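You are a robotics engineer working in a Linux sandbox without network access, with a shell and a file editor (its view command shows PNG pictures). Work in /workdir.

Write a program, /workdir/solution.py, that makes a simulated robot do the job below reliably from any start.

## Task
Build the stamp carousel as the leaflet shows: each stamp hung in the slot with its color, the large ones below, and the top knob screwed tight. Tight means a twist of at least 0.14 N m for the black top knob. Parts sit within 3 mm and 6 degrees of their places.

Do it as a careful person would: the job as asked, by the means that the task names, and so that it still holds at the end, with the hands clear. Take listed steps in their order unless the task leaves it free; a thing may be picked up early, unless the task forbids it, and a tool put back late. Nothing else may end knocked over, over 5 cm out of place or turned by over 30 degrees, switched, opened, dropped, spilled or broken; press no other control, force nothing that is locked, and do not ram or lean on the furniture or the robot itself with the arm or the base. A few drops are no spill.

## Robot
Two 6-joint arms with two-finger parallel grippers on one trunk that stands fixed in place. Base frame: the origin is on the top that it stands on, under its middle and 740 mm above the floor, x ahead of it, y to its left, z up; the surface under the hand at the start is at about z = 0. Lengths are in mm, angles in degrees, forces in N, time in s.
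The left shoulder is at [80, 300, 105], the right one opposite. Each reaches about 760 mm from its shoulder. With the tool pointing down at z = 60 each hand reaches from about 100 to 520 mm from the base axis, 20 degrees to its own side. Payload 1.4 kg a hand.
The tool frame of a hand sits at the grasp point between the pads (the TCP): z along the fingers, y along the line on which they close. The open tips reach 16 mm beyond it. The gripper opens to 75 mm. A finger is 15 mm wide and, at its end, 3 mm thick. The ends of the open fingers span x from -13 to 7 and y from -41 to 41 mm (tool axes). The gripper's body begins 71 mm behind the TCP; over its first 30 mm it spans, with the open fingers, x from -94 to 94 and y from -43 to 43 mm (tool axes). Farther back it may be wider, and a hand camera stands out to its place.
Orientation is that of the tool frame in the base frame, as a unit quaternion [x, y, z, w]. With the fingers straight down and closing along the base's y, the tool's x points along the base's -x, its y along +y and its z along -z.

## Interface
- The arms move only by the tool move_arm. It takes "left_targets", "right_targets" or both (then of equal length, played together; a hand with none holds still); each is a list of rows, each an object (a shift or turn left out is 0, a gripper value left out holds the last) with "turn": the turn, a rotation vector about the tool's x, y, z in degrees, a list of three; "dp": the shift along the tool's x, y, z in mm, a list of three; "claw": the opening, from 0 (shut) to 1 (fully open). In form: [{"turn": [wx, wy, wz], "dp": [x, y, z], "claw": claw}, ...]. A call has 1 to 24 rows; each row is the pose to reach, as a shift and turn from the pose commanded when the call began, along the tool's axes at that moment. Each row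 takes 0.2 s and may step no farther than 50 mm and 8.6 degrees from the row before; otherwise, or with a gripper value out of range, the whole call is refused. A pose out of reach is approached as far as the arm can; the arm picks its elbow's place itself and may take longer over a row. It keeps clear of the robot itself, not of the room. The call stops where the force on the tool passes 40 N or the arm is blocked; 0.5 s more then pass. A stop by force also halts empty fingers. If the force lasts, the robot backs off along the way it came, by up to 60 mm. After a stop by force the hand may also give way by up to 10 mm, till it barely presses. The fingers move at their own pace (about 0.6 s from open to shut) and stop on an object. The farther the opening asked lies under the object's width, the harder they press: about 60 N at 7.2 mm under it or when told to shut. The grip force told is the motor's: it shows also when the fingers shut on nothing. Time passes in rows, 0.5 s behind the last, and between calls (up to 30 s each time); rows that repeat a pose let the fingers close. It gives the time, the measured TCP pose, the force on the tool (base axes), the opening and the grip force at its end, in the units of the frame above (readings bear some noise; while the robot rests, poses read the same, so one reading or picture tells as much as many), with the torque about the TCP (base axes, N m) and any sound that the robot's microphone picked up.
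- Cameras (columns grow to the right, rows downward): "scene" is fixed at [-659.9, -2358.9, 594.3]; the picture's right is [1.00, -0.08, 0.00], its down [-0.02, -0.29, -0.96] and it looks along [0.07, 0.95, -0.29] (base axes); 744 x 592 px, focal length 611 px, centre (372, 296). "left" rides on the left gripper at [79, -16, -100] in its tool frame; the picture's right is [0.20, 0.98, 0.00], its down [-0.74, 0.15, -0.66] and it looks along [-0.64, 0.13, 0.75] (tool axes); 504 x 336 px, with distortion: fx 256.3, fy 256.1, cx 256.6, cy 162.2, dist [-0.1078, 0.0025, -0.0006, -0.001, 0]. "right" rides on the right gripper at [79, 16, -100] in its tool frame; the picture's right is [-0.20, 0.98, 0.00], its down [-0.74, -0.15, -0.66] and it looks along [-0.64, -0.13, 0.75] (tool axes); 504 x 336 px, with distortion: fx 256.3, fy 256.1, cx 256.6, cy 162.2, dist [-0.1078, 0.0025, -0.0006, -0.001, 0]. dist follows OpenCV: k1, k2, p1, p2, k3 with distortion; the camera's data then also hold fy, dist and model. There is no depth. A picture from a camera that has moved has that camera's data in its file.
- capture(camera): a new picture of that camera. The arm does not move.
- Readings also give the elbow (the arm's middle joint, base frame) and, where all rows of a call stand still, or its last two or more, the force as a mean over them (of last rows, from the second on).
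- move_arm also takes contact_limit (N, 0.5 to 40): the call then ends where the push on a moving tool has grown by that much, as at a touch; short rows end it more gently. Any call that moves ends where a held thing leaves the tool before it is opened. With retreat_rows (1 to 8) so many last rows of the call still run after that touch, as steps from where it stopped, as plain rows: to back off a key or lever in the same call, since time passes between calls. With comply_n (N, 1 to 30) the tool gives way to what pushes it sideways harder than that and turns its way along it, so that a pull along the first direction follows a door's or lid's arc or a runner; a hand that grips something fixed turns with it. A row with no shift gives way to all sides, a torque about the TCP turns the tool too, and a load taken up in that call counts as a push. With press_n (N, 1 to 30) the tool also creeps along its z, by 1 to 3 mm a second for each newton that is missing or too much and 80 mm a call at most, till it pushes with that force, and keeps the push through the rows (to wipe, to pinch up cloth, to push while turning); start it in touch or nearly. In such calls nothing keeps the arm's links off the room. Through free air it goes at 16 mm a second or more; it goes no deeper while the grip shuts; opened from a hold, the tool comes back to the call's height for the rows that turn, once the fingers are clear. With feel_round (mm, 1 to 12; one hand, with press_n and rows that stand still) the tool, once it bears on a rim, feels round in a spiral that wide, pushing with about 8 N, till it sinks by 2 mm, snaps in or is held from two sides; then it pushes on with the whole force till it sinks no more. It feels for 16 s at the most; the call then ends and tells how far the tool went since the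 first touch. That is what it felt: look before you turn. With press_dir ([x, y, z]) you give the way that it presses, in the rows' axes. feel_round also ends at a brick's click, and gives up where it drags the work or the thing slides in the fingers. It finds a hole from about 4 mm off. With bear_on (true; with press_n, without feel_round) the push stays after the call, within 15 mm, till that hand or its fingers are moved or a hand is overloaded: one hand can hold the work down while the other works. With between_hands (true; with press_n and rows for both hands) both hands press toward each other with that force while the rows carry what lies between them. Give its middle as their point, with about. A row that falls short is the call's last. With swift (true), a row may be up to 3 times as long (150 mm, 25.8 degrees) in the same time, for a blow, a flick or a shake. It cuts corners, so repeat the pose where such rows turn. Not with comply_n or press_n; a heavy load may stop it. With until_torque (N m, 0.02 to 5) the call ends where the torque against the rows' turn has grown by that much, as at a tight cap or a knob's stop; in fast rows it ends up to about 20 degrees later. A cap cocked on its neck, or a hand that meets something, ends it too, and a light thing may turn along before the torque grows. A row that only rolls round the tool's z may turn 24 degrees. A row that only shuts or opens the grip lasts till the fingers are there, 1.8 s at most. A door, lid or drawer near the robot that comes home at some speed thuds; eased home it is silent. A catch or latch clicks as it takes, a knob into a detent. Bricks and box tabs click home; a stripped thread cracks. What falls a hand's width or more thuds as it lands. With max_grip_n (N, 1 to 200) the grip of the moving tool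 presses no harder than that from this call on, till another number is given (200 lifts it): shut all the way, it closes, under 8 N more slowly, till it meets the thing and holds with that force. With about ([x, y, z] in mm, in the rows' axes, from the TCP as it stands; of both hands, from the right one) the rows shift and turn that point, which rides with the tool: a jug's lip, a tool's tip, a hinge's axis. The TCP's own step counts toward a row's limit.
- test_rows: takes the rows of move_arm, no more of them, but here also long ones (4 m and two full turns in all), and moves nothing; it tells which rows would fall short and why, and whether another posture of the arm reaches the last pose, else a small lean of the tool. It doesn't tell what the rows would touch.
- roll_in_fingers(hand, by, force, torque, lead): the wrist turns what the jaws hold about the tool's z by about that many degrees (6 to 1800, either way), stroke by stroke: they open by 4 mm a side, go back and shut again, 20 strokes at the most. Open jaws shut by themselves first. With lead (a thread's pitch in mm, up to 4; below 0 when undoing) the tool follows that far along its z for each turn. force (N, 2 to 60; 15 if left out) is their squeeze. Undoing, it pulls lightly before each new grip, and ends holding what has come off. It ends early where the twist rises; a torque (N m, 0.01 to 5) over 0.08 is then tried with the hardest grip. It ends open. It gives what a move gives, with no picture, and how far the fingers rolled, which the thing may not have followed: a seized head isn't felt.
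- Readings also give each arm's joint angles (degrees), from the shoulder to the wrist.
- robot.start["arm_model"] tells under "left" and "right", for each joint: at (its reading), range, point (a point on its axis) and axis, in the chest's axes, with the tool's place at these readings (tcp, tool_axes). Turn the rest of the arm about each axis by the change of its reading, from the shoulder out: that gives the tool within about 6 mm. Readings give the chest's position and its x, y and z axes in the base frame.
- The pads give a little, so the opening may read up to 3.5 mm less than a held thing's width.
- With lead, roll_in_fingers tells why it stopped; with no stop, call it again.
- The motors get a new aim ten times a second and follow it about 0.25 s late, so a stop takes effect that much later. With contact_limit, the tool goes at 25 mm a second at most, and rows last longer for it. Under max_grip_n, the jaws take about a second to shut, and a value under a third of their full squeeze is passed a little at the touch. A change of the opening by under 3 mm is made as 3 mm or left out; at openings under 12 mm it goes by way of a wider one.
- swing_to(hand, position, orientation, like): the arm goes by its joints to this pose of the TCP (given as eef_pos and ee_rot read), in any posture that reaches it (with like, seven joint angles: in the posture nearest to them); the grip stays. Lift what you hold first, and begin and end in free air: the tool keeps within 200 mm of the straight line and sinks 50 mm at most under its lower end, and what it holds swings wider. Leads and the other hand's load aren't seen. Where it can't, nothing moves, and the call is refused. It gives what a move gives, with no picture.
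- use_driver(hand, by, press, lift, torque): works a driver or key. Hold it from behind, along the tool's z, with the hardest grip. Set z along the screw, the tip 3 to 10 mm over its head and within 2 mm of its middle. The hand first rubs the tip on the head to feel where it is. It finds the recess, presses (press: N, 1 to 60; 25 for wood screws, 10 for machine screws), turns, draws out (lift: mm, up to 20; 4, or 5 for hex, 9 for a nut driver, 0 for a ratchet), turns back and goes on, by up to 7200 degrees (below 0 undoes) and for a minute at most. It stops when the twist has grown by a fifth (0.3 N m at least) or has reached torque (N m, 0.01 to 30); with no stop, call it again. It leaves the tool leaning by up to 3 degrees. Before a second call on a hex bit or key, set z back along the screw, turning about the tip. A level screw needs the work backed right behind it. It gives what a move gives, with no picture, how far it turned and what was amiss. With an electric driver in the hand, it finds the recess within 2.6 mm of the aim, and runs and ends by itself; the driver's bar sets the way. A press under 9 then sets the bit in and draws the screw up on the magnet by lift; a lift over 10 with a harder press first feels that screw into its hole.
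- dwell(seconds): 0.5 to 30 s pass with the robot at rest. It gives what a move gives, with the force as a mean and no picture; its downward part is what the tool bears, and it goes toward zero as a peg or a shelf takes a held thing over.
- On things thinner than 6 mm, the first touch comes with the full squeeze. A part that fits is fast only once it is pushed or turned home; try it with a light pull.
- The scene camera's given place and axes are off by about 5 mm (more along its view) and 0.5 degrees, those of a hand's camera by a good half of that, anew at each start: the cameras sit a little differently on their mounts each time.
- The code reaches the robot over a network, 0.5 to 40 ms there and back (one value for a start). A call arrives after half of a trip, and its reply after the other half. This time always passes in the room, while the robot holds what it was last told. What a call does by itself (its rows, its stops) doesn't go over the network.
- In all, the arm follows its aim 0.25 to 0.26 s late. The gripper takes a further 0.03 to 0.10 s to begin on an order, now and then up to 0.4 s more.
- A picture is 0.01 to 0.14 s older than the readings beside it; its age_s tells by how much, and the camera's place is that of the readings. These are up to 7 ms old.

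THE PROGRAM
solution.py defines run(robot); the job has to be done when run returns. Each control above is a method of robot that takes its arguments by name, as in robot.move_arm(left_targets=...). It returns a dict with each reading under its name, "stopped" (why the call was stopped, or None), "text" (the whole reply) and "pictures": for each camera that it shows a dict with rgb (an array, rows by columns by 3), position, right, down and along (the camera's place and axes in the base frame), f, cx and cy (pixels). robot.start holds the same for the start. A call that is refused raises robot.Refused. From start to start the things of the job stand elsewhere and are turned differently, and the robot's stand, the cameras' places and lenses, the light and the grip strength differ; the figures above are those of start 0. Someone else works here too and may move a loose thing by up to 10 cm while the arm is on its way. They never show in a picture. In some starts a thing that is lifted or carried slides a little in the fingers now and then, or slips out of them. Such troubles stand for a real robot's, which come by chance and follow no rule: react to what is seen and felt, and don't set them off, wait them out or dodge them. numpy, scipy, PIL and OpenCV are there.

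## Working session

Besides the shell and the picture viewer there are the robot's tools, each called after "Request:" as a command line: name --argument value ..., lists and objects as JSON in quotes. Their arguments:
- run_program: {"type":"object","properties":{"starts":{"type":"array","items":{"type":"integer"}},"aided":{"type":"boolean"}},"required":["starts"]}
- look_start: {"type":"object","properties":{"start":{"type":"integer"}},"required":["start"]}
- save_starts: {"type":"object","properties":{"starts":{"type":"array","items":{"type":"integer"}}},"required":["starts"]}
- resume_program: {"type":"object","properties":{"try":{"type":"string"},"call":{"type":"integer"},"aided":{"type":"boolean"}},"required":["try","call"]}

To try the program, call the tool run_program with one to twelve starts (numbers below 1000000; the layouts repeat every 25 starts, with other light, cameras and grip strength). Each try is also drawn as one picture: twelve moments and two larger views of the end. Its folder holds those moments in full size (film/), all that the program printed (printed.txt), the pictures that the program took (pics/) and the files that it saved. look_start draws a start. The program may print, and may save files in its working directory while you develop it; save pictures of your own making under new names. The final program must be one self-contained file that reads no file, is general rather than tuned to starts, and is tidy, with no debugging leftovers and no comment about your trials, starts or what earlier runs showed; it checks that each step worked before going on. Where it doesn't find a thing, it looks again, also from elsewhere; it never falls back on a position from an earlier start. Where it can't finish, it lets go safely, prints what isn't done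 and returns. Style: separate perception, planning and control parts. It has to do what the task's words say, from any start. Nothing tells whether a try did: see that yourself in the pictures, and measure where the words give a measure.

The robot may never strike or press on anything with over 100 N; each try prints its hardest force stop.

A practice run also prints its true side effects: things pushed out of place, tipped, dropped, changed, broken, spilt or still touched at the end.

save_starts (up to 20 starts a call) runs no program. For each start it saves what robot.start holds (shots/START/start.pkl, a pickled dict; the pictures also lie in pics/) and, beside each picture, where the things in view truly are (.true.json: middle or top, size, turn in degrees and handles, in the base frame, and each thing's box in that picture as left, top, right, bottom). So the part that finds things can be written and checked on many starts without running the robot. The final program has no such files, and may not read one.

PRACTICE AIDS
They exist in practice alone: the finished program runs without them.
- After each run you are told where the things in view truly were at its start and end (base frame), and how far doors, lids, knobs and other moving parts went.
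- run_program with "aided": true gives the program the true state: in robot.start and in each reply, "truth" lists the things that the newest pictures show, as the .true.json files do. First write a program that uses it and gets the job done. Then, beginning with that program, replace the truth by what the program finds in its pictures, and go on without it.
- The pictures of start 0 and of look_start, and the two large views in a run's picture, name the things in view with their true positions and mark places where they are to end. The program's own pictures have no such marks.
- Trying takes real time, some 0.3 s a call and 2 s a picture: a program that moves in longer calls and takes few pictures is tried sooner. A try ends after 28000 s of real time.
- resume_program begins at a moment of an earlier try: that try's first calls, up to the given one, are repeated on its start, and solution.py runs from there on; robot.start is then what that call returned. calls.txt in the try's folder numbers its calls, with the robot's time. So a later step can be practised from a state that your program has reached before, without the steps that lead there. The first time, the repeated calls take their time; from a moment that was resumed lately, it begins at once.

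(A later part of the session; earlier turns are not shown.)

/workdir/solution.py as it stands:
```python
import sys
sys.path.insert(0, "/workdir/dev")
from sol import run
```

```bash
cd /workdir && ls && ls src dev && wc -l src/* && cat mk.sh
```

```text
dev
mk.sh
pics
runs
shots
solution.py
src
start0
dev:
DROP.off
V5.pkl
__pycache__
an7.py
an7b.py
an7c.py
b1.py
b2.py
b3.py
b4.py
b5.py
body.pkl
body.py
body2.pkl
body3.py
c1.py
c2.py
c3.py
c4.py
c5.py
c6.py
c7.py
c8.py
c9.py
cal6.pkl
cal6b.pkl
cam.py
drops.py
drv.py
e3.py
e4.py
e5.py
ed.py
errfit.py
ex.py
f1.py
f2.py
fing.pkl
fing.py
fing2.py
g1.py
g2.py
g3.py
g4.py
gn.py
h1.py
h10.py
h11.py
h2.py
h3.py
h4.py
h5.py
h6.py
h7.py
h8.py
h9.py
k1.py
k2.py
kin.py
lib.py
meas.py
mont.py
n1.py
n2.py
p1.py
p2.py
p3.py
pv.py
q1.py
r1.py
r2.py
r3.py
r4.py
r5.py
r6.py
r7.py
r8.py
r9.py
rec.py
s1.py
sol.py
t1.py
t10.py
t11.py
t12.py
t13.py
t14.py
t15.py
t16.py
t17.py
t18.py
t19.py
t2.py
t20.py
t21.py
t22.py
t23.py
t3.py
t4.py
t5.py
t6.py
t7.py
t8.py
t9.py
tail.py
taps.py
tr.sh
v1.py
wheelfit.py
x1.py
y1.py
y2.py
y3.py
z1.py
z2.py
z3.py
z4.py
z5.py

src:
a_geometry.py
b_arm.py
c_parts.py
d_view.py
e_map.py
f_find.py
f_scene.py
g_space.py
h_plan.py
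k_control.py
l_skills.py
m_job.py
   115 src/a_geometry.py
   147 src/b_arm.py
   171 src/c_parts.py
   207 src/d_view.py
    87 src/e_map.py
   175 src/f_find.py
   336 src/f_scene.py
   194 src/g_space.py
   469 src/h_plan.py
   183 src/k_control.py
   395 src/l_skills.py
   208 src/m_job.py
  2687 total
#!/bin/bash
# mk.sh final | dev [resume.pkl]
cd /workdir
if [ "$1" = final ]; then cat src/[a-y]_*.py > solution.py; exit; fi
cat src/[a-y]_*.py dev/tail.py > dev/sol.py
echo "RESUME = ${2:+'$2'}${2:+ or }None" >> dev/sol.py

printf 'import sys\nsys.path.insert(0, "/workdir/dev")\nfrom sol import run\n' > solution.py
```

```bash
cd /workdir && cat src/a_geometry.py src/b_arm.py src/c_parts.py
```

```text
import copy
import functools
import itertools
from contextlib import contextmanager, suppress
from dataclasses import dataclass, field, replace

import cv2
import numpy as np
from scipy.optimize import linear_sum_assignment
from scipy.spatial.transform import Rotation

# ======================================================================================
# Geometry. Lengths are in mm, angles in degrees; poses are 4 x 4 matrices (or stacks).
# ======================================================================================

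RAD = np.pi / 180
UP = np.array([0.0, 0.0, 1.0])


def rot(axis, angle):
    """Rotation matrices about the axis 0, 1 or 2, for one angle or an array of them."""
    angle = np.asarray(angle, float) * RAD
    i, j = (axis + 1) % 3, (axis + 2) % 3
    matrix = np.zeros(angle.shape + (3, 3))
    matrix[..., axis, axis] = 1
    matrix[..., i, i] = matrix[..., j, j] = np.cos(angle)
    matrix[..., j, i] = np.sin(angle)
    matrix[..., i, j] = -np.sin(angle)
    return matrix


def frame(rotation=np.eye(3), position=(0.0, 0.0, 0.0)):
    rotation, position = np.asarray(rotation, float), np.asarray(position, float)
    pose = np.zeros(np.broadcast_shapes(rotation.shape[:-2], position.shape[:-1]) + (4, 4))
    pose[..., :3, :3] = rotation
    pose[..., :3, 3] = position
    pose[..., 3, 3] = 1
    return pose


def standing(x, y, z=0.0, yaw=0.0):
    return frame(rot(2, yaw), np.stack(np.broadcast_arrays(x, y, z), -1))


def inverse(pose):
    back = np.swapaxes(pose[..., :3, :3], -1, -2)
    return frame(back, -(back @ pose[..., :3, 3:])[..., 0])


def apply(pose, points):
    """Points (n x 3) of a pose's frame in the parent frame, for each pose of a stack."""
    return np.asarray(points, float) @ np.swapaxes(pose[..., :3, :3], -1, -2) + pose[..., None, :3, 3]


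def shifted(pose, shift):
    return frame(pose[..., :3, :3], pose[..., :3, 3] + shift)


def from_twist(twist):
    """The pose for a shift and a rotation vector, given as six numbers."""
    return frame(Rotation.from_rotvec(twist[..., 3:], degrees=True).as_matrix(), twist[..., :3])


def to_twist(pose):
    return np.concatenate([pose[..., :3, 3], Rotation.from_matrix(pose[..., :3, :3]).as_rotvec(degrees=True)], -1)


def gap(a, b):
    """Distance and angle between two poses."""
    twist = to_twist(inverse(a) @ b)
    return np.linalg.norm(twist[:3]), np.linalg.norm(twist[3:])


def between(a, b, shares):
    """Poses on the straight way from a to b."""
    return a @ from_twist(np.outer(shares, to_twist(inverse(a) @ b)))


def heading(vector):
    return np.arctan2(vector[..., 1], vector[..., 0]) / RAD


def direction(angle):
    return rot(2, angle)[..., 0]


def yaw_of(pose):
    return heading(pose[..., :3, 0])


def lean_of(pose):
    return np.arccos(np.clip(pose[..., 2, 2], -1, 1)) / RAD


def wrap(angle, period=360):
    return (angle + period / 2) % period - period / 2


def unit(vectors):
    return vectors / np.maximum(np.linalg.norm(vectors, axis=-1, keepdims=True), 1e-9)


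def circle(radius, z=0.0, count=32, centre=(0.0, 0.0)):
    return direction(np.arange(count) * 360 / count) * radius + [centre[0], centre[1], z]


def box(x, y, z):
    return np.array(list(itertools.product(x, y, z)), float)


def column(points):
    """The upright cylinder (x, y, radius, bottom, top) around the points."""
    centre = (points.min(0) + points.max(0)) / 2
    return np.r_[centre[:2], np.linalg.norm(points[:, :2] - centre[:2], axis=1).max(),
                 points[:, 2].min(), points[:, 2].max()]


# ======================================================================================
# The arms. Joints are counted so that both arms are alike, each in the frame of its base.
# ======================================================================================

SIDES = {"left": 1, "right": -1}
JOINT_LOW = np.array([-148.0, -88.0, 2.0, -88.0, -88.0, -118.0])
JOINT_HIGH = np.array([148.0, 118.0, 175.0, 88.0, 88.0, 118.0])
JOINT_LEVERS = np.array([7, 7, 6, 4, 4, 2.5])
SHOULDER = np.array([20.0, 0.0, 105.0])
UPPER_ARM, FOREARM, FOREARM_BEND, WRIST = 264.0, 252.24, 13.76, 74.0
TOOL_OFFSET, WRIST_MOTOR = np.array([44.0, 0.0, 166.3]), np.array([-64.0, 0.0, -9.0])
FULL_OPENING, SHUT = 75.0, 3.0
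# A finger, layer by layer in the tool's frame: z, its least x and its thickness.
FINGER = np.array([(-64, -56, 26), (-45, -58, 21.5), (-12, -29, 7.5), (1.5, -17, 5.2), (16, -3, 2.7)])
FINGER_EDGE = 7.5


def arm_base(hand):
    return standing(60.0, 300.0 * SIDES[hand])


def parked(hand):
    return np.array([20.0 * SIDES[hand], -38, 100, 80, 0, 0])


def body_room(x, y, z):
    """The distance to the robot's fixed pieces: the arms' bases, and the mast with its stand."""
    def beyond(*axes):
        return np.sqrt(sum(np.maximum(axis, 0) ** 2 for axis in axes))

    base = arm_base("left")[:3, 3]
    return np.min([beyond(abs(x - base[0]) - 38, abs(abs(y) - base[1]) - 102, z - 68),
                   beyond(np.hypot(x, y) - 55, z - 75), beyond(np.hypot(x + 42, y) - 56)], 0)


def links(joints):
    """The shoulder, elbow, forearm's end, wrist and the motor that sticks out of it, and the pose of the tool."""
    q = np.moveaxis(np.asarray(joints, float), -1, 0)
    swivel = rot(2, q[0])
    palm = swivel @ rot(1, q[1] + q[2] + q[3])
    shoulder = swivel @ SHOULDER
    elbow = shoulder + (swivel @ rot(1, q[1]))[..., 2] * UPPER_ARM
    knuckle = elbow + (swivel @ rot(1, q[1] + q[2] - FOREARM_BEND))[..., 2] * FOREARM
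    wrist = knuckle + palm[..., 2] * WRIST
    rotation = palm @ rot(0, q[4]) @ rot(2, q[5])
    return (np.stack([shoulder, elbow, knuckle, wrist, wrist + palm @ WRIST_MOTOR], -2),
            frame(rotation, wrist + rotation @ TOOL_OFFSET))


def solve_joints(pose):
    """The joints for a pose of the tool, elbow up; NaN where the arm is too short."""
    wrist = pose[..., :3, 3] - pose[..., :3, :3] @ TOOL_OFFSET
    swivel = heading(wrist)
    turn = rot(2, -swivel) @ pose[..., :3, :3]
    pitch = np.arctan2(turn[..., 0, 2], turn[..., 2, 2]) / RAD % 360
    out = np.hypot(wrist[..., 0], wrist[..., 1]) - SHOULDER[0] - WRIST * np.sin(pitch * RAD)
    up = wrist[..., 2] - SHOULDER[2] - WRIST * np.cos(pitch * RAD)
    cosine = (out ** 2 + up ** 2 - UPPER_ARM ** 2 - FOREARM ** 2) / (2 * UPPER_ARM * FOREARM)
    bend = np.arccos(np.where(abs(cosine) < 1, cosine, np.nan))
    lift = (np.arctan2(out, up) - np.arctan2(FOREARM * np.sin(bend), UPPER_ARM + FOREARM * cosine)) / RAD
    elbow = bend / RAD + FOREARM_BEND
    sway = np.arcsin(np.clip(-turn[..., 1, 2], -1, 1)) / RAD
    roll = np.arctan2(turn[..., 1, 0], turn[..., 1, 1]) / RAD
    return np.stack([swivel, lift, elbow, pitch - lift - elbow, sway, roll], -1)


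def joint_room(joints):
    """How far the joints are from their nearest limit; negative where there is no solution."""
    return np.nan_to_num(np.minimum(joints - JOINT_LOW, JOINT_HIGH - joints).min(-1), nan=-90)


def gravity_load(joints, own=1.0, payload=0.0):
    """The torque in N m on each joint from the arm's own weight and from a payload in kg."""
    points, tool = links(joints)
    shoulder, elbow, knuckle, wrist = np.moveaxis(points, -2, 0)[:4]
    weights = [((shoulder + elbow) / 2, 1.2), ((elbow + knuckle) / 2, 1.0), (knuckle, 0.4), (wrist, 0.4),
               (wrist + 60 * tool[..., :3, 2], 0.6)]
    weights = [(centre, own * mass) for centre, mass in weights] + [(tool[..., :3, 3], payload)]
    pitch_axis = rot(2, joints[..., 0])[..., 1]
    sway_axis = np.cross(pitch_axis, wrist - knuckle) / WRIST
    load = np.zeros(joints.shape)
    for joint, pivot, axis, first in ((1, shoulder, pitch_axis, 0), (2, elbow, pitch_axis, 1),
                                      (3, knuckle, pitch_axis, 3), (4, wrist, sway_axis, 4)):
        moment = sum((centre - pivot) * mass for centre, mass in weights[first:]) * 9.81e-3
        load[..., joint] = moment[..., 0] * axis[..., 1] - moment[..., 1] * axis[..., 0]
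    return load


def finger_hulls(opening):
    corners = np.array([corner for z, back, thick in FINGER for corner in
                        ((back, 0, z), (back, 3, z), (FINGER_EDGE, 0, z), (FINGER_EDGE, thick, z))])
    return [(corners + [0, opening / 2, 0]) * [1, side, 1] for side in (-1, 1)]


def tool_pose(position, yaw, tilt):
    """The tool pointing down, then tilted toward the heading yaw; the jaws close level."""
    return frame(rot(2, yaw) @ rot(1, 180 - np.asarray(tilt, float)), position)


class ArmModel:
    """Where the tool and its camera truly are for given readings of the joints."""

    BASE, OFFSET, FLEX, PLAY, MOUNT = (slice(start, start + 6) for start in range(0, 30, 6))
    USUAL = np.r_[np.zeros(12), 0, 0.04, 0.04, 0.3, 0.75, 0, -0.18, -0.05, -0.05, -0.05, -0.14, -0.1, np.zeros(6)]
    SPREAD = np.r_[15, 10, 5, 1.5, 1.5, 0.01, 2, 2, 2, 4, 3, 3, 0.001, 0.03, 0.03, 0.3, 0.4, 0.001,
                   0.08, 0.06, 0.06, 0.08, 0.08, 0.08, 2.5, 2.5, 2.5, 0.4, 0.4, 0.4]

    def __init__(self, hand, errors=USUAL):
        self.hand = hand
        self.revise(errors)

    def revise(self, errors):
        side = SIDES[self.hand]
        axes = np.c_[[0.203 * side, 0.979, 0], [-0.739, 0.152 * side, -0.656], [-0.642, 0.134 * side, 0.755]]
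        mount = frame(Rotation.from_matrix(axes).as_matrix(), [79, -16 * side, -100])
        self.errors = errors
        self.base = arm_base(self.hand) @ from_twist(errors[self.BASE])
        self.mount = mount @ from_twist(errors[self.MOUNT])

    def _slip(self, joints, sense):
        errors = self.errors
        return errors[self.OFFSET] + errors[self.FLEX] * gravity_load(joints) + errors[self.PLAY] * sense

    def links(self, joints, sense=0.0):
        """sense is, for each joint, the way that its motor last pushed (-1 to 1)."""
        points, tool = links(joints + self._slip(joints, sense))
        return apply(self.base, points), self.base @ tool

    def tool(self, joints, sense=0.0):
        return self.links(joints, sense)[1]

    def camera(self, joints, sense=0.0):
        return self.tool(joints, sense) @ self.mount

    def hides(self, joints, point):
        """Whether the arm's shoulder or upper arm is between its camera and a point."""
        points, tool = self.links(joints)
        eye = (tool @ self.mount)[..., None, :3, 3]
        centres, ray = np.array([[5, 0], [4, 1], [3, 2], [2, 3]]) / 5 @ points[..., :2, :] - eye, point - eye
        share = np.clip(np.sum(centres * ray, -1) / np.sum(ray ** 2, -1), 0, 1)
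        return np.any(np.linalg.norm(centres - share[..., None] * ray, axis=-1) < [66, 48, 46, 46], -1)

    def joints(self, pose, sense=0.0):
        true = solve_joints(inverse(self.base) @ pose)
        return true - self._slip(true - self.errors[self.OFFSET], sense)


# ======================================================================================
# The kit. A part's frame is on its axis, in its underside, with z up.
# ======================================================================================

@dataclass
class Solid:
    """A convex piece of a part. One without paint only hides what is behind it."""
    points: np.ndarray
    paint: str

    def may_hide(self, other, eye):
        """Pieces are stacked along z, so the one on the eye's side of their border is in front."""
        low, high = self.points[:, 2].min(), self.points[:, 2].max()
        if low >= other.points[:, 2].max() - 0.01:
            return eye[2] > low
        return high <= other.points[:, 2].min() + 0.01 and eye[2] < high


@dataclass
class Mark:
    """An edge on a face: its points, the way out of its paint and the way the face looks."""
    points: np.ndarray
    outward: np.ndarray
    facing: np.ndarray
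    paint: str


@dataclass
class Shape:
    """What can be seen of a part, the middle of its most striking piece, and what else is in the way."""
    solids: list
    marks: list
    middle: float
    discs: list = field(default_factory=list)

    @property
    def bulk(self):
        return [solid.points for solid in self.solids] + self.discs

    @property
    def points(self):
        return np.concatenate(self.bulk)

    def cloud(self):
        """Points all through the part, near enough together to stand for it in tests of room."""
        points = np.concatenate([(share * hull[:, None] + (1 - share) * hull).reshape(-1, 3)
                                 for share in (1, 0.75, 0.5) for hull in self.bulk])
        return points[np.unique(points // max(9, self.radius / 5), axis=0, return_index=True)[1]]

    @property
    def radius(self):
        return np.linalg.norm(self.points[:, :2], axis=1).max()


def turned(paint, *rings, count=32):
    """A convex solid of revolution through the (radius, z) rings."""
    return Solid(np.concatenate([circle(radius, z, count) for radius, z in rings]), paint)


def ring(paint, radius, z, count=16, centre=(0.0, 0.0)):
    return Mark(circle(radius, z, count, centre), circle(1, 0, count), np.tile(UP, (count, 1)), paint)


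def face_mark(paint, points, outward, facing):
    return Mark(points, *(np.tile(np.array(way, float), (len(points), 1)) for way in (outward, facing)), paint)


NECK, RUBBER_TOP, BLOCK_TOP, FLARE_TOP = 4.2, 3.0, 15.15, 21.0
BORE, PLATE_TOP, HUB_RADIUS, HUB_TOP = 4.5, 4.0, 12.0, 30.0
SLOT_HALF_WIDTH, SLOT_DEPTH, SEAT_INSET, DOT_RADIUS, DOT_INSET = 5.25, 23.25, 18.0, 8.5, 40.5
FOOT_RADIUS, FOOT_TOP, POST_RADIUS, POST_TOP, KNOB_START, PITCH = 60.0, 18.0, 4.0, 208.0, 204.0, 1.25


def stamp_shape(half_length, half_width, head_radius, head_bottom, close=False):
    """A stamp with its label toward -y. Only close pictures tell the rubber and the label from the block."""
    def slab(paint, inset, *heights):
        return Solid(box(np.array([-1, 1]) * (half_length - 0.6 * inset), np.array([-1, 1]) * (half_width - inset),
                         heights), paint)

    top, end, face = head_bottom + 18.8, half_length - 1.65, [-half_width]
    handle = [turned("handle", (7.35, BLOCK_TOP), (NECK, FLARE_TOP)),
              turned("handle", (NECK, FLARE_TOP), (NECK, head_bottom)),
              turned("handle", (head_radius, head_bottom), (head_radius, top - 5.2),
                     (0.78 * head_radius, top - 1.7), (0.65 * head_radius, top))]
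    if not close:
        return Shape([slab("wood", 0, 0, BLOCK_TOP)] + handle, [], head_bottom + 8)
    along, upward = np.linspace(1.3 - end, end - 1.3, int(half_length)), np.linspace(5.5, 11, 5)
    label = [face_mark("label", points, outward, (0, -1, 0)) for points, outward in (
        (box(along, face, [13.0]), UP), (box(along, face, [3.9]), -UP),
        (box([end], face, upward), (1, 0, 0)), (box([-end], face, upward), (-1, 0, 0)))]
    return Shape([slab("rubber", 0.7, 0, RUBBER_TOP), slab("wood", 0, RUBBER_TOP, BLOCK_TOP)] + handle, label,
                 head_bottom + 8)


def wheel_shape(radius, slots):
    marks = [ring("bore", BORE, HUB_TOP), ring("plate", HUB_RADIUS, HUB_TOP, 24)]
    rim = direction(np.linspace(9, 360 / slots - 9, 12))
    flank = np.linspace(radius - SLOT_DEPTH + 5, radius - 7, 5)
    edges = np.concatenate([rim * radius, box(flank, [-SLOT_HALF_WIDTH], [0]), box(flank, [SLOT_HALF_WIDTH], [0]),
                            box([radius - SLOT_DEPTH], (-1.5, 0, 1.5), [0])]) + PLATE_TOP * UP
    outward = np.concatenate([rim, [[0, 1, 0]] * 5, [[0, -1, 0]] * 5, [[1, 0, 0]] * 3])
    for turn in rot(2, np.arange(slots) * 360 / slots):
        marks.append(ring("dot", DOT_RADIUS, PLATE_TOP, 16, turn[:2, 0] * (radius - DOT_INSET)))
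        marks.append(Mark(edges @ turn.T, outward @ turn.T, np.tile(UP, (len(edges), 1)), "plate"))
    plate = turned("", (radius, 0), (radius, PLATE_TOP), (0.7 * radius, 0), (0.4 * radius, 0)).points
    return Shape([turned("", (HUB_RADIUS, PLATE_TOP), (HUB_RADIUS, HUB_TOP - 0.1))], marks, PLATE_TOP, [plate])


def tube_shape(paint, radius, height):
    return Shape([turned(paint, (radius, 0), (radius, height))], [ring("bore", BORE, height)], 0.6 * height)


STAMPS = {"large stamp": (18.5, 10.15, 11.2, 43.7), "small stamp": (12.1, 8.1, 9.25, 37.7)}
WHEELS = {"large wheel": (88.0, 8), "small wheel": (70.0, 6)}
SHAPES = {**{kind: stamp_shape(*sizes) for kind, sizes in STAMPS.items()},
          **{kind: wheel_shape(*sizes) for kind, sizes in WHEELS.items()},
          "long sleeve": tube_shape("walnut", 11, 65), "short sleeve": tube_shape("walnut", 11, 45),
          "collar": tube_shape("brass", 14, 8),
          "knob": Shape([turned("black", (9, 0), (9, 15)), turned("black", (15, 15), (15, 26.3), (11.4, 29.3))], [], 22),
          "foot": Shape([turned("iron", (FOOT_RADIUS, 0), (FOOT_RADIUS, 8.4), (54, 10), (12, FOOT_TOP), count=64)],
                        [], 8, [turned("", (POST_RADIUS, FOOT_TOP), (POST_RADIUS, POST_TOP)).points])}
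CLOSE_SHAPES = {**SHAPES, **{kind: stamp_shape(*sizes, close=True) for kind, sizes in STAMPS.items()}}
COLORS = {"red": (178, 50, 43), "orange": (211, 110, 36), "yellow": (211, 175, 41), "green": (67, 139, 65),
          "blue": (56, 84, 182), "teal": (50, 165, 160), "purple": (112, 66, 158), "pink": (229, 146, 177),
          "black": (40, 40, 40)}
LARGE_COLORS = ("red", "orange", "yellow", "green", "blue", "teal", "purple", "pink")
SMALL_COLORS = ("red", "orange", "yellow", "green", "blue", "black")
PALETTES = {"large stamp": LARGE_COLORS, "large wheel": LARGE_COLORS,
            "small stamp": SMALL_COLORS, "small wheel": SMALL_COLORS}
COUNTS = {kind: len(PALETTES[kind]) if kind in STAMPS else 1 for kind in SHAPES}
# How far to the left of the post the neighbouring work ends.
OTHER_WORK = -378.0
# The leaflet: what goes on the post, in order, at which height, and which stamps a wheel carries.
SEATS = {"long sleeve": 18.0, "large wheel": 83.0, "short sleeve": 113.0, "small wheel": 158.0,
         "collar": 188.0, "knob": 196.0}
CARRIES = {"large wheel": "large stamp", "small wheel": "small stamp"}


def toppled(kind, spin, balance):
    """A part on its side with its middle over the origin: turned by spin about its axis, then tipped
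    until the point of its axis at the height balance is as low as it gets."""
    shape = SHAPES[kind]
    poses = frame(rot(1, np.arange(60, 120, 0.5)) @ rot(2, spin)) @ standing(0, 0, -shape.middle)
    poses = shifted(poses, -apply(poses, shape.points)[..., 2].min(1)[:, None] * UP)
    return poses[np.argmin(apply(poses, [balance * UP])[:, 0, 2])]


LYING = {**{kind: [toppled(kind, spin, 24) for spin in (0, 90)] for kind in STAMPS},
         **{kind: [toppled(kind, 0, 24)] for kind in ("long sleeve", "short sleeve")},
         "knob": [toppled("knob", 0, balance) for balance in (10, 20)] + [frame(rot(1, 180), 29.3 * UP)]}


def rests_of(kind):
    """The ways in which a part can rest on the table, the two upright ones first."""
    return [rest @ turn for rest in [np.eye(4), *LYING.get(kind, ())] for turn in standing(0, 0, 0, [0, 180])]


def slot_pose(wheel, angle, out=0.0, up=0.0):
    """A stamp in the frame of a wheel of this kind: in the slot at that angle, its label outward."""
    radius, head_bottom = WHEELS[wheel][0], STAMPS[CARRIES[wheel]][3]
    return standing(0, 0, 0, angle) @ standing(radius - SEAT_INSET + out, 0, PLATE_TOP - head_bottom + up, 90)


def hung_shape(wheel, out=0.0, up=0.0):
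    """A stamp at its slot, with the plate that hides some of it."""
    stamp = CLOSE_SHAPES[CARRIES[wheel]]
    plate = Solid(apply(inverse(slot_pose(wheel, 0, out, up)), SHAPES[wheel].discs[0]), "")
    return Shape(stamp.solids + [plate], stamp.marks, stamp.middle)
```

```bash
cd /workdir && cat src/d_view.py src/e_map.py src/f_find.py
```

```text
# ======================================================================================
# Perception: pictures, outlines and fitting a shape to a picture
# ======================================================================================

class View:
    """A picture of a hand camera and how its arm stood. Points are given in the camera's frame."""

    def __init__(self, picture, model, joints, sense, opening):
        self.model, self.joints, self.sense = model, joints, sense
        self.rgb = picture["rgb"].astype(np.float32)
        self.light = (self.rgb / 255) ** 2.2
        self.size = np.array(self.rgb.shape[1::-1])
        self.focal = np.array([picture["f"], picture.get("fy", picture["f"])], float)
        self.centre = np.array([picture["cx"], picture["cy"]], float)
        self.lens = np.array(picture.get("dist", np.zeros(5)), float)
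        self.hidden = np.zeros(self.rgb.shape[:2], np.uint8)
        for hull in finger_hulls(opening):
            self.cover(self.hidden, apply(inverse(model.mount), hull), 4)
        self.hidden[int(0.78 * self.size[1]):, int(0.12 * self.size[0]):int(0.88 * self.size[0])] = 1

    @property
    def pose(self):
        return self.model.camera(self.joints, self.sense)

    def project(self, points):
        """Pixels of the points; what is far outside the picture stays outside."""
        flat = points[..., :2] / np.maximum(points[..., 2:], 1.0)
        x, y = flat[..., 0], flat[..., 1]
        k1, k2, p1, p2, k3 = self.lens
        r2 = np.minimum(x * x + y * y, 2.6)
        scale = 1 + r2 * (k1 + r2 * (k2 + r2 * k3))
        near = r2 < 2.6
        bent = np.stack([x * scale + near * (2 * p1 * x * y + p2 * (r2 + 2 * x * x)),
                         y * scale + near * (2 * p2 * x * y + p1 * (r2 + 2 * y * y))], -1)
        return np.clip(bent * self.focal + self.centre, -5000, 5000)

    def locate(self, points):
        """Pixels of points that are given in the base frame, and their distances."""
        local = apply(inverse(self.pose), points.reshape(-1, 3)).reshape(points.shape)
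        return np.where(local[..., 2:] > 20, self.project(local), -5000), np.linalg.norm(local, axis=-1)

    def sample(self, pixels, image=None):
        """Colors (or the values of another image of this size) at the pixels."""
        image = self.rgb if image is None else image
        shape = pixels.shape[:-1] + image.shape[2:]
        count = pixels.size // 2
        grid = np.zeros((count // 512 + 1, 512, 2), np.float32)
        grid.reshape(-1, 2)[:count] = pixels.reshape(-1, 2)
        values = cv2.remap(image, grid, None, cv2.INTER_LINEAR, borderMode=cv2.BORDER_REPLICATE)
        return values.reshape((-1,) + image.shape[2:])[:count].reshape(shape)

    def shows(self, pixels, border=3):
        inside = np.all((pixels >= border) & (pixels < self.size - 1 - border), -1)
        at = np.clip(np.rint(pixels), 0, self.size - 1).astype(int)
        return inside & (self.hidden[at[..., 1], at[..., 0]] == 0)

    def cover(self, mask, points, margin=2):
        """Paints the convex hull of the points into the mask."""
        if points[:, 2].min() > 5:
            hull = cv2.convexHull(np.rint(self.project(points)).astype(np.int32))
            cv2.fillConvexPoly(mask, hull, 1)
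            if margin:
                cv2.polylines(mask, [hull], True, 1, 2 * margin)

    def without(self, hulls, margin=2):
        """The same view with these convex things hidden as well."""
        other = copy.copy(self)
        other.hidden = self.hidden.copy()
        for points in hulls:
            self.cover(other.hidden, points, margin)
        return other


@dataclass
class Outline:
    """Samples of a shape's visible edges: where they are on the shape and in the picture."""
    points: np.ndarray
    pixels: np.ndarray
    normals: np.ndarray
    paints: np.ndarray

    def only(self, keep):
        return Outline(self.points[keep], self.pixels[keep], self.normals[keep], self.paints[keep])

    def uncrowded(self):
        """Without the samples that run so close beside the edge of a label that they merge with it."""
        label = self.paints == "label"
        near = np.linalg.norm(self.pixels[:, None] - self.pixels[label], axis=2) < 2.8
        return self.only(label | ~np.any(near & (abs(self.normals @ self.normals[label].T) > 0.7), 1))


def outline(view, shape, pose, spacing=2.0):
    """The edges of a shape at this pose in the camera's frame; normals point out of the paint."""
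    eye = inverse(pose)[:3, 3]
    hulls, parts = [], []
    for solid in shape.solids:
        pixels = view.project(apply(pose, solid.points))
        order = cv2.convexHull(pixels.astype(np.float32), returnPoints=False)[:, 0]
        corners = pixels[order]
        sides = np.roll(corners, -1, 0) - corners
        normals = unit(sides[:, ::-1] * [1, -1])
        hulls.append((corners, normals))
        if solid.paint:
            ends = np.r_[0, np.cumsum(np.linalg.norm(sides, axis=1))]
            count = int(np.clip(ends[-1] / spacing, 12, 160))
            along = np.interp((np.arange(count) + 0.5) / count * ends[-1], ends, np.arange(len(ends)))
            side = np.minimum(along.astype(int), len(order) - 1)
            first, second = solid.points[order[side]], solid.points[np.roll(order, -1)[side]]
            parts.append((solid, first + (second - first) * (along - side)[:, None], normals[side]))
    for mark in shape.marks:
        seen = np.sum(unit(eye - mark.points) * mark.facing, 1) > 0.12
        points = mark.points[seen]
        step = view.project(apply(pose, points + 0.1 * np.cross(mark.facing, mark.outward)[seen]))
        pixels = view.project(apply(pose, points))
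        normals = unit((step - pixels)[:, ::-1] * [1, -1])
        outward = view.project(apply(pose, points + 0.1 * mark.outward[seen])) - pixels
        parts.append((mark, points, normals * np.sign(np.sum(normals * outward, 1))[:, None]))
    kept = []
    for owner, points, normals in parts:
        pixels = view.project(apply(pose, points))
        keep = view.shows(pixels) & (apply(pose, points)[:, 2] > 20)
        for solid, (corners, sides) in zip(shape.solids, hulls):
            if solid is not owner and (solid.paint == owner.paint or solid.may_hide(owner, eye)):
                keep &= (pixels @ sides.T - np.sum(corners * sides, 1)).max(1, initial=-1) > 1.0
        kept.append((points[keep], pixels[keep], normals[keep], np.full(keep.sum(), owner.paint, object)))
    return Outline(*(np.concatenate(column) for column in zip(*kept))).uncrowded()


def find_edges(view, line, reach):
    """For each sample, the offset along its normal to the nearest clear edge, and its contrast."""
    steps = np.arange(-reach - 2, reach + 2.01, 0.5)
    light = view.sample(line.pixels[:, None] + line.normals[:, None] * steps[:, None], view.light)
    shade = 255 * light ** (1 / 2.2)
    slope = np.linalg.norm(shade[:, 2:] - shade[:, :-2], axis=2)
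    steps = steps[1:-1]
    peak = np.zeros(slope.shape, bool)
    peak[:, 3:-3] = (slope[:, 3:-3] >= slope[:, 2:-4]) & (slope[:, 3:-3] >= slope[:, 4:-2])
    merit = peak * slope / (slope + 15) * np.exp(-0.5 * (steps / reach) ** 2)
    best, each = merit.argmax(1), np.arange(len(merit))
    contrast = np.where(merit.max(1) > 0, slope[each, best], 0)
    rise = light[:, 2:] - light[:, :-2]
    rise = np.sum(rise * unit(rise[each, best])[:, None], 2) * (abs(steps - steps[best, None]) <= 1.5)
    weight = np.maximum(rise - 0.55 * rise.max(1, keepdims=True), 0)
    return (weight * steps).sum(1) / np.maximum(weight.sum(1), 1e-9), contrast


@dataclass
class Fit:
    """A shape's pose in the camera's frame and how well the picture supports it.

    pull is the twist by which the picture alone would move the pose on, and surprise tells how
    far the pose is from its prior, as a sum of squares in units of the slack.
    """
    pose: np.ndarray
    information: np.ndarray
    pull: np.ndarray
    support: float
    samples: int
    surprise: float = 0.0

    @property
    def merit(self):
        return self.support - 0.004 * min(self.surprise, 30)


def fit_shape(view, shape, pose, slack, reaches=(5, 3, 2, 1.5), prior=None, pivot=np.eye(4)):
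    """Moves the pose onto the picture's edges.

    slack gives how far the prior pose may be off, along and about the axes of a pivot on the shape.
    """
    prior = pose if prior is None else prior
    nudges = from_twist(0.01 * np.eye(6))
    scaled = to_twist(inverse(pivot) @ nudges @ pivot) / 0.01 / slack
    stiffness = scaled @ scaled.T
    for reach in reaches:
        line = outline(view, shape, pose)
        if len(line.points) < 10:
            return Fit(pose, np.zeros((6, 6)), np.zeros(6), 0.0, 0)
        offsets, contrast = find_edges(view, line, reach)
        moved = view.project(apply(pose @ nudges, line.points))
        jacobian = np.sum((moved - line.pixels) * line.normals, 2).T / 0.01
        trust = contrast ** 2 / (contrast ** 2 + 8.0 ** 2) / 0.5 ** 2
        away, step = to_twist(inverse(prior) @ pose), np.zeros(6)
        for scale in np.geomspace(reach * 0.6, max(0.35, reach * 0.15), 5):
            weight = trust / (1 + ((offsets - jacobian @ step) / scale) ** 2) ** 2
            information = jacobian.T @ (jacobian * weight[:, None])
            step = np.linalg.solve(information + stiffness, jacobian.T @ (weight * offsets) - stiffness @ away)
        pose = pose @ from_twist(step)
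    support = np.mean((abs(offsets - jacobian @ step) < 0.8) & (contrast > 5))
    pull = np.linalg.solve(information + 0.01 * np.eye(6), jacobian.T @ (weight * (offsets - jacobian @ step)))
    return Fit(pose, information, pull, support, len(offsets), (away + step) @ stiffness @ (away + step))


def best_fit(fits, enough):
    """The best of these fits, which are made one by one until one is good enough."""
    best = next(fits)
    while best.merit < enough and (fit := next(fits, None)):
        best = max(best, fit, key=lambda fit: fit.merit)
    return best


def fit_near(view, shape, pose, slack, pivot, slips, enough):
    """The fit of a shape that is most likely still at this pose, but may have made one of these slips."""
    starts = [(pose, (2.5, 2, 1.5))] + [(pose @ pivot @ slip @ inverse(pivot), (9, 6, 4, 3, 2, 1.5)) for slip in slips]
    return best_fit((fit_shape(view, shape, start, slack, reaches, pose, pivot) for start, reaches in starts), enough)


# ======================================================================================
# Perception: one map of the table and the errors of both arms, from all that was seen
# ======================================================================================

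class Place:
    """Where a part rested for a while: its x, y and yaw are refined as it is seen."""

    def __init__(self, pose, rest=np.eye(4)):
        level = pose @ inverse(rest)
        self.values, self.rest = np.r_[level[:2, 3], yaw_of(level)], rest

    @property
    def pose(self):
        return standing(*self.values[:2], 0, self.values[2]) @ self.rest


class Attached:
    """Where a part is that rides on something else with a pose: a hand, the post or a wheel."""

    def __init__(self, base, offset):
        self.base, self.offset = base, offset

    @property
    def pose(self):
        return self.base.pose @ self.offset


class Sighting:
    """The fit of a part at a place in one picture."""

    FLOOR = np.diag(np.square([0.3, 0.3, 0.3, 0.12, 0.12, 0.12]))

    def __init__(self, view, fit, place):
        self.model, self.joints, self.sense = view.model, view.joints, view.sense
        self.back, self.pull, self.place, self.rest = inverse(fit.pose), fit.pull, place, place.rest
        spread = np.linalg.inv(0.25 * fit.information + 1e-4 * np.eye(6)) + self.FLOOR
        self.scale = np.linalg.inv(np.linalg.cholesky(spread))


class Map:
    def __init__(self):
        self.models = {hand: ArmModel(hand) for hand in SIDES}
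        self.sightings = []

    def knows(self, model):
        """Whether this arm's camera has seen enough to tell how the arm truly stands."""
        return len({tuple(sighting.joints) for sighting in self.sightings if sighting.model is model}) >= 3

    @staticmethod
    def _misses(model, sightings):
        """How far each sighting lies from the map, in units of its own uncertainty, and the
        slopes of that by the model's errors and by the place's values."""
        joints, senses, backs, pulls, scales, rests, values = map(np.array, zip(*[
            (one.joints, one.sense, one.back, one.pull, one.scale, one.rest, one.place.values) for one in sightings]))

        def misses(errors, values):
            cameras = ArmModel(model.hand, errors).camera(joints, senses)
            seen = inverse(cameras) @ standing(values[:, 0], values[:, 1], 0, values[:, 2]) @ rests
            return np.einsum("nij,nj->ni", scales, to_twist(backs @ seen) - pulls)

        now = misses(model.errors, values)
        nudged = [misses(model.errors + row[:-3], values + row[-3:]) for row in 0.001 * np.eye(len(model.errors) + 3)]
        return now, np.moveaxis(nudged - now, 0, -1) / 0.001

    def adjust(self, tolerances=(3,)):
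        """Refines places and arm models; sightings far beyond the tolerance count for little."""
        places = list(dict.fromkeys(sighting.place for sighting in self.sightings))
        count = len(ArmModel.USUAL)
        index = {place: 2 * count + 3 * number + np.arange(3) for number, place in enumerate(places)}
        firmness = np.r_[np.tile(ArmModel.SPREAD, 2) ** -2.0, np.full(3 * len(places), 1e-4)]
        for tolerance in tolerances:
            normal, moment = np.diag(firmness), np.zeros(len(firmness))
            for first, model in zip((0, count), self.models.values()):
                moment[first:first + count] = (ArmModel.USUAL - model.errors) / ArmModel.SPREAD ** 2
                own = [sighting for sighting in self.sightings if sighting.model is model]
                for sighting, miss, slope in zip(own, *self._misses(model, own)) if own else ():
                    used = np.r_[first:first + count, index[sighting.place]]
                    weight = 1 / (1 + miss @ miss / tolerance ** 2)
                    normal[np.ix_(used, used)] += weight * slope.T @ slope
                    moment[used] -= weight * slope.T @ miss
            step = np.linalg.solve(normal, moment)
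            for first, model in zip((0, count), self.models.values()):
                model.revise(model.errors + step[first:first + count])
            for place in places:
                place.values = place.values + step[index[place]]


# ======================================================================================
# Perception: searching pictures for parts and reading their colors
# ======================================================================================

def table_grid(x, y, step):
    """Points (rows x columns x 3) on the table between these bounds."""
    return np.stack(np.meshgrid(np.arange(*x, step), np.arange(*y, step), [0.0], indexing="ij"), -1)[:, :, 0]


def peaks(grid, merit, apart, least):
    """The grid's points where the merit is the highest within so many steps, best first."""
    merit = merit.astype(np.float32)
    top = (merit >= cv2.dilate(merit, np.ones((2 * apart + 1,) * 2))) & (merit > least)
    return grid[top][np.argsort(-merit[top])]


def disc_sums(values, weights, radius):
    """Over a disc around each cell: the weighted sum, the weights' sum and the area."""
    disc = cv2.getStructuringElement(cv2.MORPH_ELLIPSE, (2 * int(radius) + 1,) * 2).astype(np.float32)
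    return np.array([cv2.filter2D(np.float32(cells), -1, disc, borderType=cv2.BORDER_CONSTANT)
                     for cells in (values * weights, weights)] + [np.full(values.shape, disc.sum())])


def find_wheel(view, kind, grid):
    """The best fit of a wheel anywhere on the table, even if the camera's place is known badly."""
    radius, slots = WHEELS[kind]
    cells = radius / (grid[1, 0, 0] - grid[0, 0, 0])
    pixels, distance = view.locate(grid)
    shade, shown = np.log(view.sample(pixels)[..., 2] + 10), view.shows(pixels) & (distance < 750)
    disc = disc_sums(shade, shown, cells)
    rim = disc_sums(shade, shown, 1.25 * cells) - disc
    contrast = disc[0] / np.maximum(disc[1], 1) - rim[0] / np.maximum(rim[1], 1)
    angles, fits = np.arange(0, 360, 2.5), []
    for spot in peaks(grid, contrast * (disc[1] > 0.55 * disc[2]) * (rim[1] > 0.4 * rim[2]), int(cells), 0.22)[:2]:
        pixels = view.locate(spot + direction(angles) * [[[radius - DOT_INSET]], [[radius - 12]]])[0]
        shade, shown = view.sample(pixels).min(-1), view.shows(pixels)
        wave = np.sum(shown * (np.median(shade) - shade) * np.exp(1j * slots * angles * RAD))
        pose = inverse(view.pose) @ standing(*spot, np.angle(wave, deg=True) / slots)
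        fits.append(fit_shape(view, SHAPES[kind], pose, (15, 15, 25, 4, 4, 6), (9, 7, 5, 3, 2, 1.5)))
    return max((fit for fit in fits if fit.support > 0.8 and fit.samples > 120), key=lambda fit: fit.support,
               default=None)


def blob_spots(views, grid, height, radius):
    """Places over which the pictures show a patch unlike what lies this far around it, best first."""
    total, weight = np.zeros((2,) + grid.shape[:2])
    for view in views:
        pixels, distance = view.locate(grid + height * UP)
        near = view.shows(pixels, border=8) & (distance < 700)
        pixels, distance = pixels[near], distance[near]
        stretch = np.sqrt(1 + np.sum(((pixels - view.centre) / view.focal) ** 2, 1))
        around = pixels + circle(radius, count=8)[:, None, :2] * (view.focal[0] * stretch / distance)[:, None]
        soft = cv2.GaussianBlur(np.log(view.rgb + 10), (0, 0), 0.075 * radius)
        contrast = np.sort(np.linalg.norm(view.sample(around, soft) - view.sample(pixels, soft), axis=-1), 0)[2]
        trust = np.minimum(1, (400 / distance) ** 2)
        total[near] += trust * contrast / (contrast + 0.4)
        weight[near] += trust
    return peaks(grid, cv2.GaussianBlur(total / (weight + 0.5), (0, 0), 0.06 * radius), int(radius / 4), 0.12)


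def align(views, shape, poses, reach):
    """Of these poses, each shifted over the table by up to reach, the one that best meets edges."""
    shifts = box(*[np.linspace(-reach, reach, int(reach) + 1)] * 2, [0])
    total, weight = np.zeros((2, len(poses), len(shifts)))
    for view in views:
        back = inverse(view.pose)
        for number, pose in enumerate(poses):
            line = outline(view, shape, back @ pose, spacing=3)
            if len(line.points) > 10:
                middle = apply(back @ pose, line.points).mean(0)
                pixels = line.pixels + (view.project(middle + shifts @ back[:3, :3].T) - view.project(middle))[:, None]
                step = np.clip(500 / middle[2], 1.2, 3) * line.normals
                contrast = np.linalg.norm(view.sample(pixels + step) - view.sample(pixels - step), axis=-1)
                shown = view.shows(pixels)
                total[number] += np.sum(shown * contrast / (contrast + 25), 1)
                weight[number] += shown.sum(1)
    number, best = np.unravel_index(np.argmax(total / (weight + 10)), total.shape)
    return shifted(poses[number], shifts[best])


def trial(views, kind, spot, rest):
    """How well (0 to 1) the pictures agree on a part of this kind near the spot, and its place."""
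    shape = SHAPES[kind]
    if lean_of(rest) > 45:
        pose = align(views, shape, standing(*spot, np.arange(0, 360, 12)) @ rest, 20)
        pose = align(views, shape, pose @ inverse(rest) @ standing(0, 0, 0, np.arange(-9, 10, 3)) @ rest, 4)
    else:
        pose = align(views, shape, [standing(*spot)], 30 if kind == "foot" else 14)
        if kind in STAMPS:
            pose = align(views, shape, pose @ standing(0, 0, 0, np.arange(0, 180, 15)), 4)
    slack, reaches = (4, (7, 5, 3, 2, 1.5)) if kind == "foot" else (1.5, (3, 2, 1.5))
    fits = [fit_shape(view, shape, inverse(view.pose) @ pose, (slack, slack, 1, 0.3, 0.3, 5), reaches, pivot=inverse(rest))
            for view in views]
    weights = np.minimum([fit.samples for fit in fits], 70)
    return weights @ [fit.support for fit in fits] / (weights.sum() + 8), Place(pose, rest)


def sight_quality(view, cameras, points, border=22):
    """How well (0 to 1) each camera pose shows each point, with the lens and mask of this view."""
    local = apply(inverse(cameras), points)
    distance = np.linalg.norm(local, axis=-1)
    steep = (cameras[:, None, 2, 3] - points[:, 2]) / distance
    shown = view.shows(view.project(local), border) & (local[..., 2] > 20)
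    return shown * np.minimum(1, (420 / distance) ** 2) * np.clip(steep / 0.6, 0, 1)


def patch_color(view, points, least=0.99):
    """The median color at points of the base frame; NaN if too few of them are shown."""
    pixels = view.locate(points)[0]
    shown = view.shows(pixels)
    return np.median(view.sample(pixels[shown]), 0) if shown.mean() >= least else np.full(3, np.nan)


def handle_color(view, kind, pose):
    radius, bottom = STAMPS[kind][2:]
    return patch_color(view, apply(pose, box(*[(-0.4 * radius, 0, 0.4 * radius)] * 2, (bottom + 5, bottom + 10))))


def dot_colors(view, kind, pose):
    """The colors of a wheel's dots, free of the cast that the white between them has."""
    radius, slots = WHEELS[kind]
    patch = circle(3.5, PLATE_TOP, 8, (radius - DOT_INSET, 0))
    colors = np.array([patch_color(view, apply(pose @ turn, patch))
                       for turn in standing(0, 0, 0, np.arange(2 * slots) * 180 / slots)])
    whites = colors[1::2][np.isfinite(colors[1::2, 0])]
    return colors[::2] * 220 / (np.median(whites, 0) if len(whites) else np.nan)


def color_distances(colors, names):
    """How unlike each color is to each named one, whatever the brightness; 0 where none was seen."""
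    both = np.vstack([colors, [COLORS[name] for name in names]])
    chroma = both - both.mean(1, keepdims=True)
    tints = chroma / (np.linalg.norm(chroma, axis=1) + 0.15 * both.max(1) + 3)[:, None]
    return np.nan_to_num(np.linalg.norm(tints[:len(colors), None] - tints[len(colors):], axis=2))


def median_color(colors):
    colors = np.reshape(colors, (-1, 3))
    colors = colors[np.isfinite(colors[:, 0])]
    return np.median(colors, 0) if len(colors) else np.full(3, np.nan)


def name_colors(colors, palette):
    """A different name of the palette for each color."""
    return [palette[index] for index in linear_sum_assignment(color_distances(colors, palette) ** 2)[1]]


def shows_block(view, shape, pose):
    """Whether enough of a stamp's block is in sight to tell how it is turned."""
    return bool(np.sum(outline(view, shape, pose).paints != "handle") >= 35)


def label_evidence(view, kind, pose):
    """Above 0 if an upright stamp shows the label on its block's -y side or bare wood on its +y side.
    The label is bluer than the wood of the block's top, and its print makes it uneven."""
    half_length, half_width = STAMPS[kind][:2]
    local = inverse(view.pose) @ pose
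    eye = inverse(local)[:3, 3]

    def colors(points, above, margin):
        clear = view.without([apply(local, hull) for hull in SHAPES[kind].bulk if hull[0, 2] > above], margin)
        pixels = view.project(apply(local, points))
        return view.sample(pixels)[clear.shows(pixels)] + 1

    along = np.linspace(-0.75, 0.75, 15) * half_length
    face = colors(box(along, [np.sign(eye[1]) * half_width], np.linspace(6, 11, 5)), FLARE_TOP, 0)
    top = colors(box(1.1 * along, np.linspace(-0.7, 0.7, 5) * half_width, [BLOCK_TOP]), RUBBER_TOP, 1)
    if len(face) < 45 or lean_of(pose) > 25:
        return 0.0
    blueness = [np.log(part[:, 2].sum() / part[:, 0].sum()) if len(part) > 14 else -0.62 for part in (face, top)]
    likeness = blueness[0] - 0.4 * blueness[1] + 0.6 * np.log(face.sum(1) + 7).std() + 0.29
    pixels_high = abs(unit(eye)[1]) * 10 * view.focal[0] / np.linalg.norm(eye)
    return -np.sign(eye[1]) * np.clip(likeness, -0.25, 0.25) * 0.7 * np.clip(pixels_high - 1.6, 0, 6) ** 2
```

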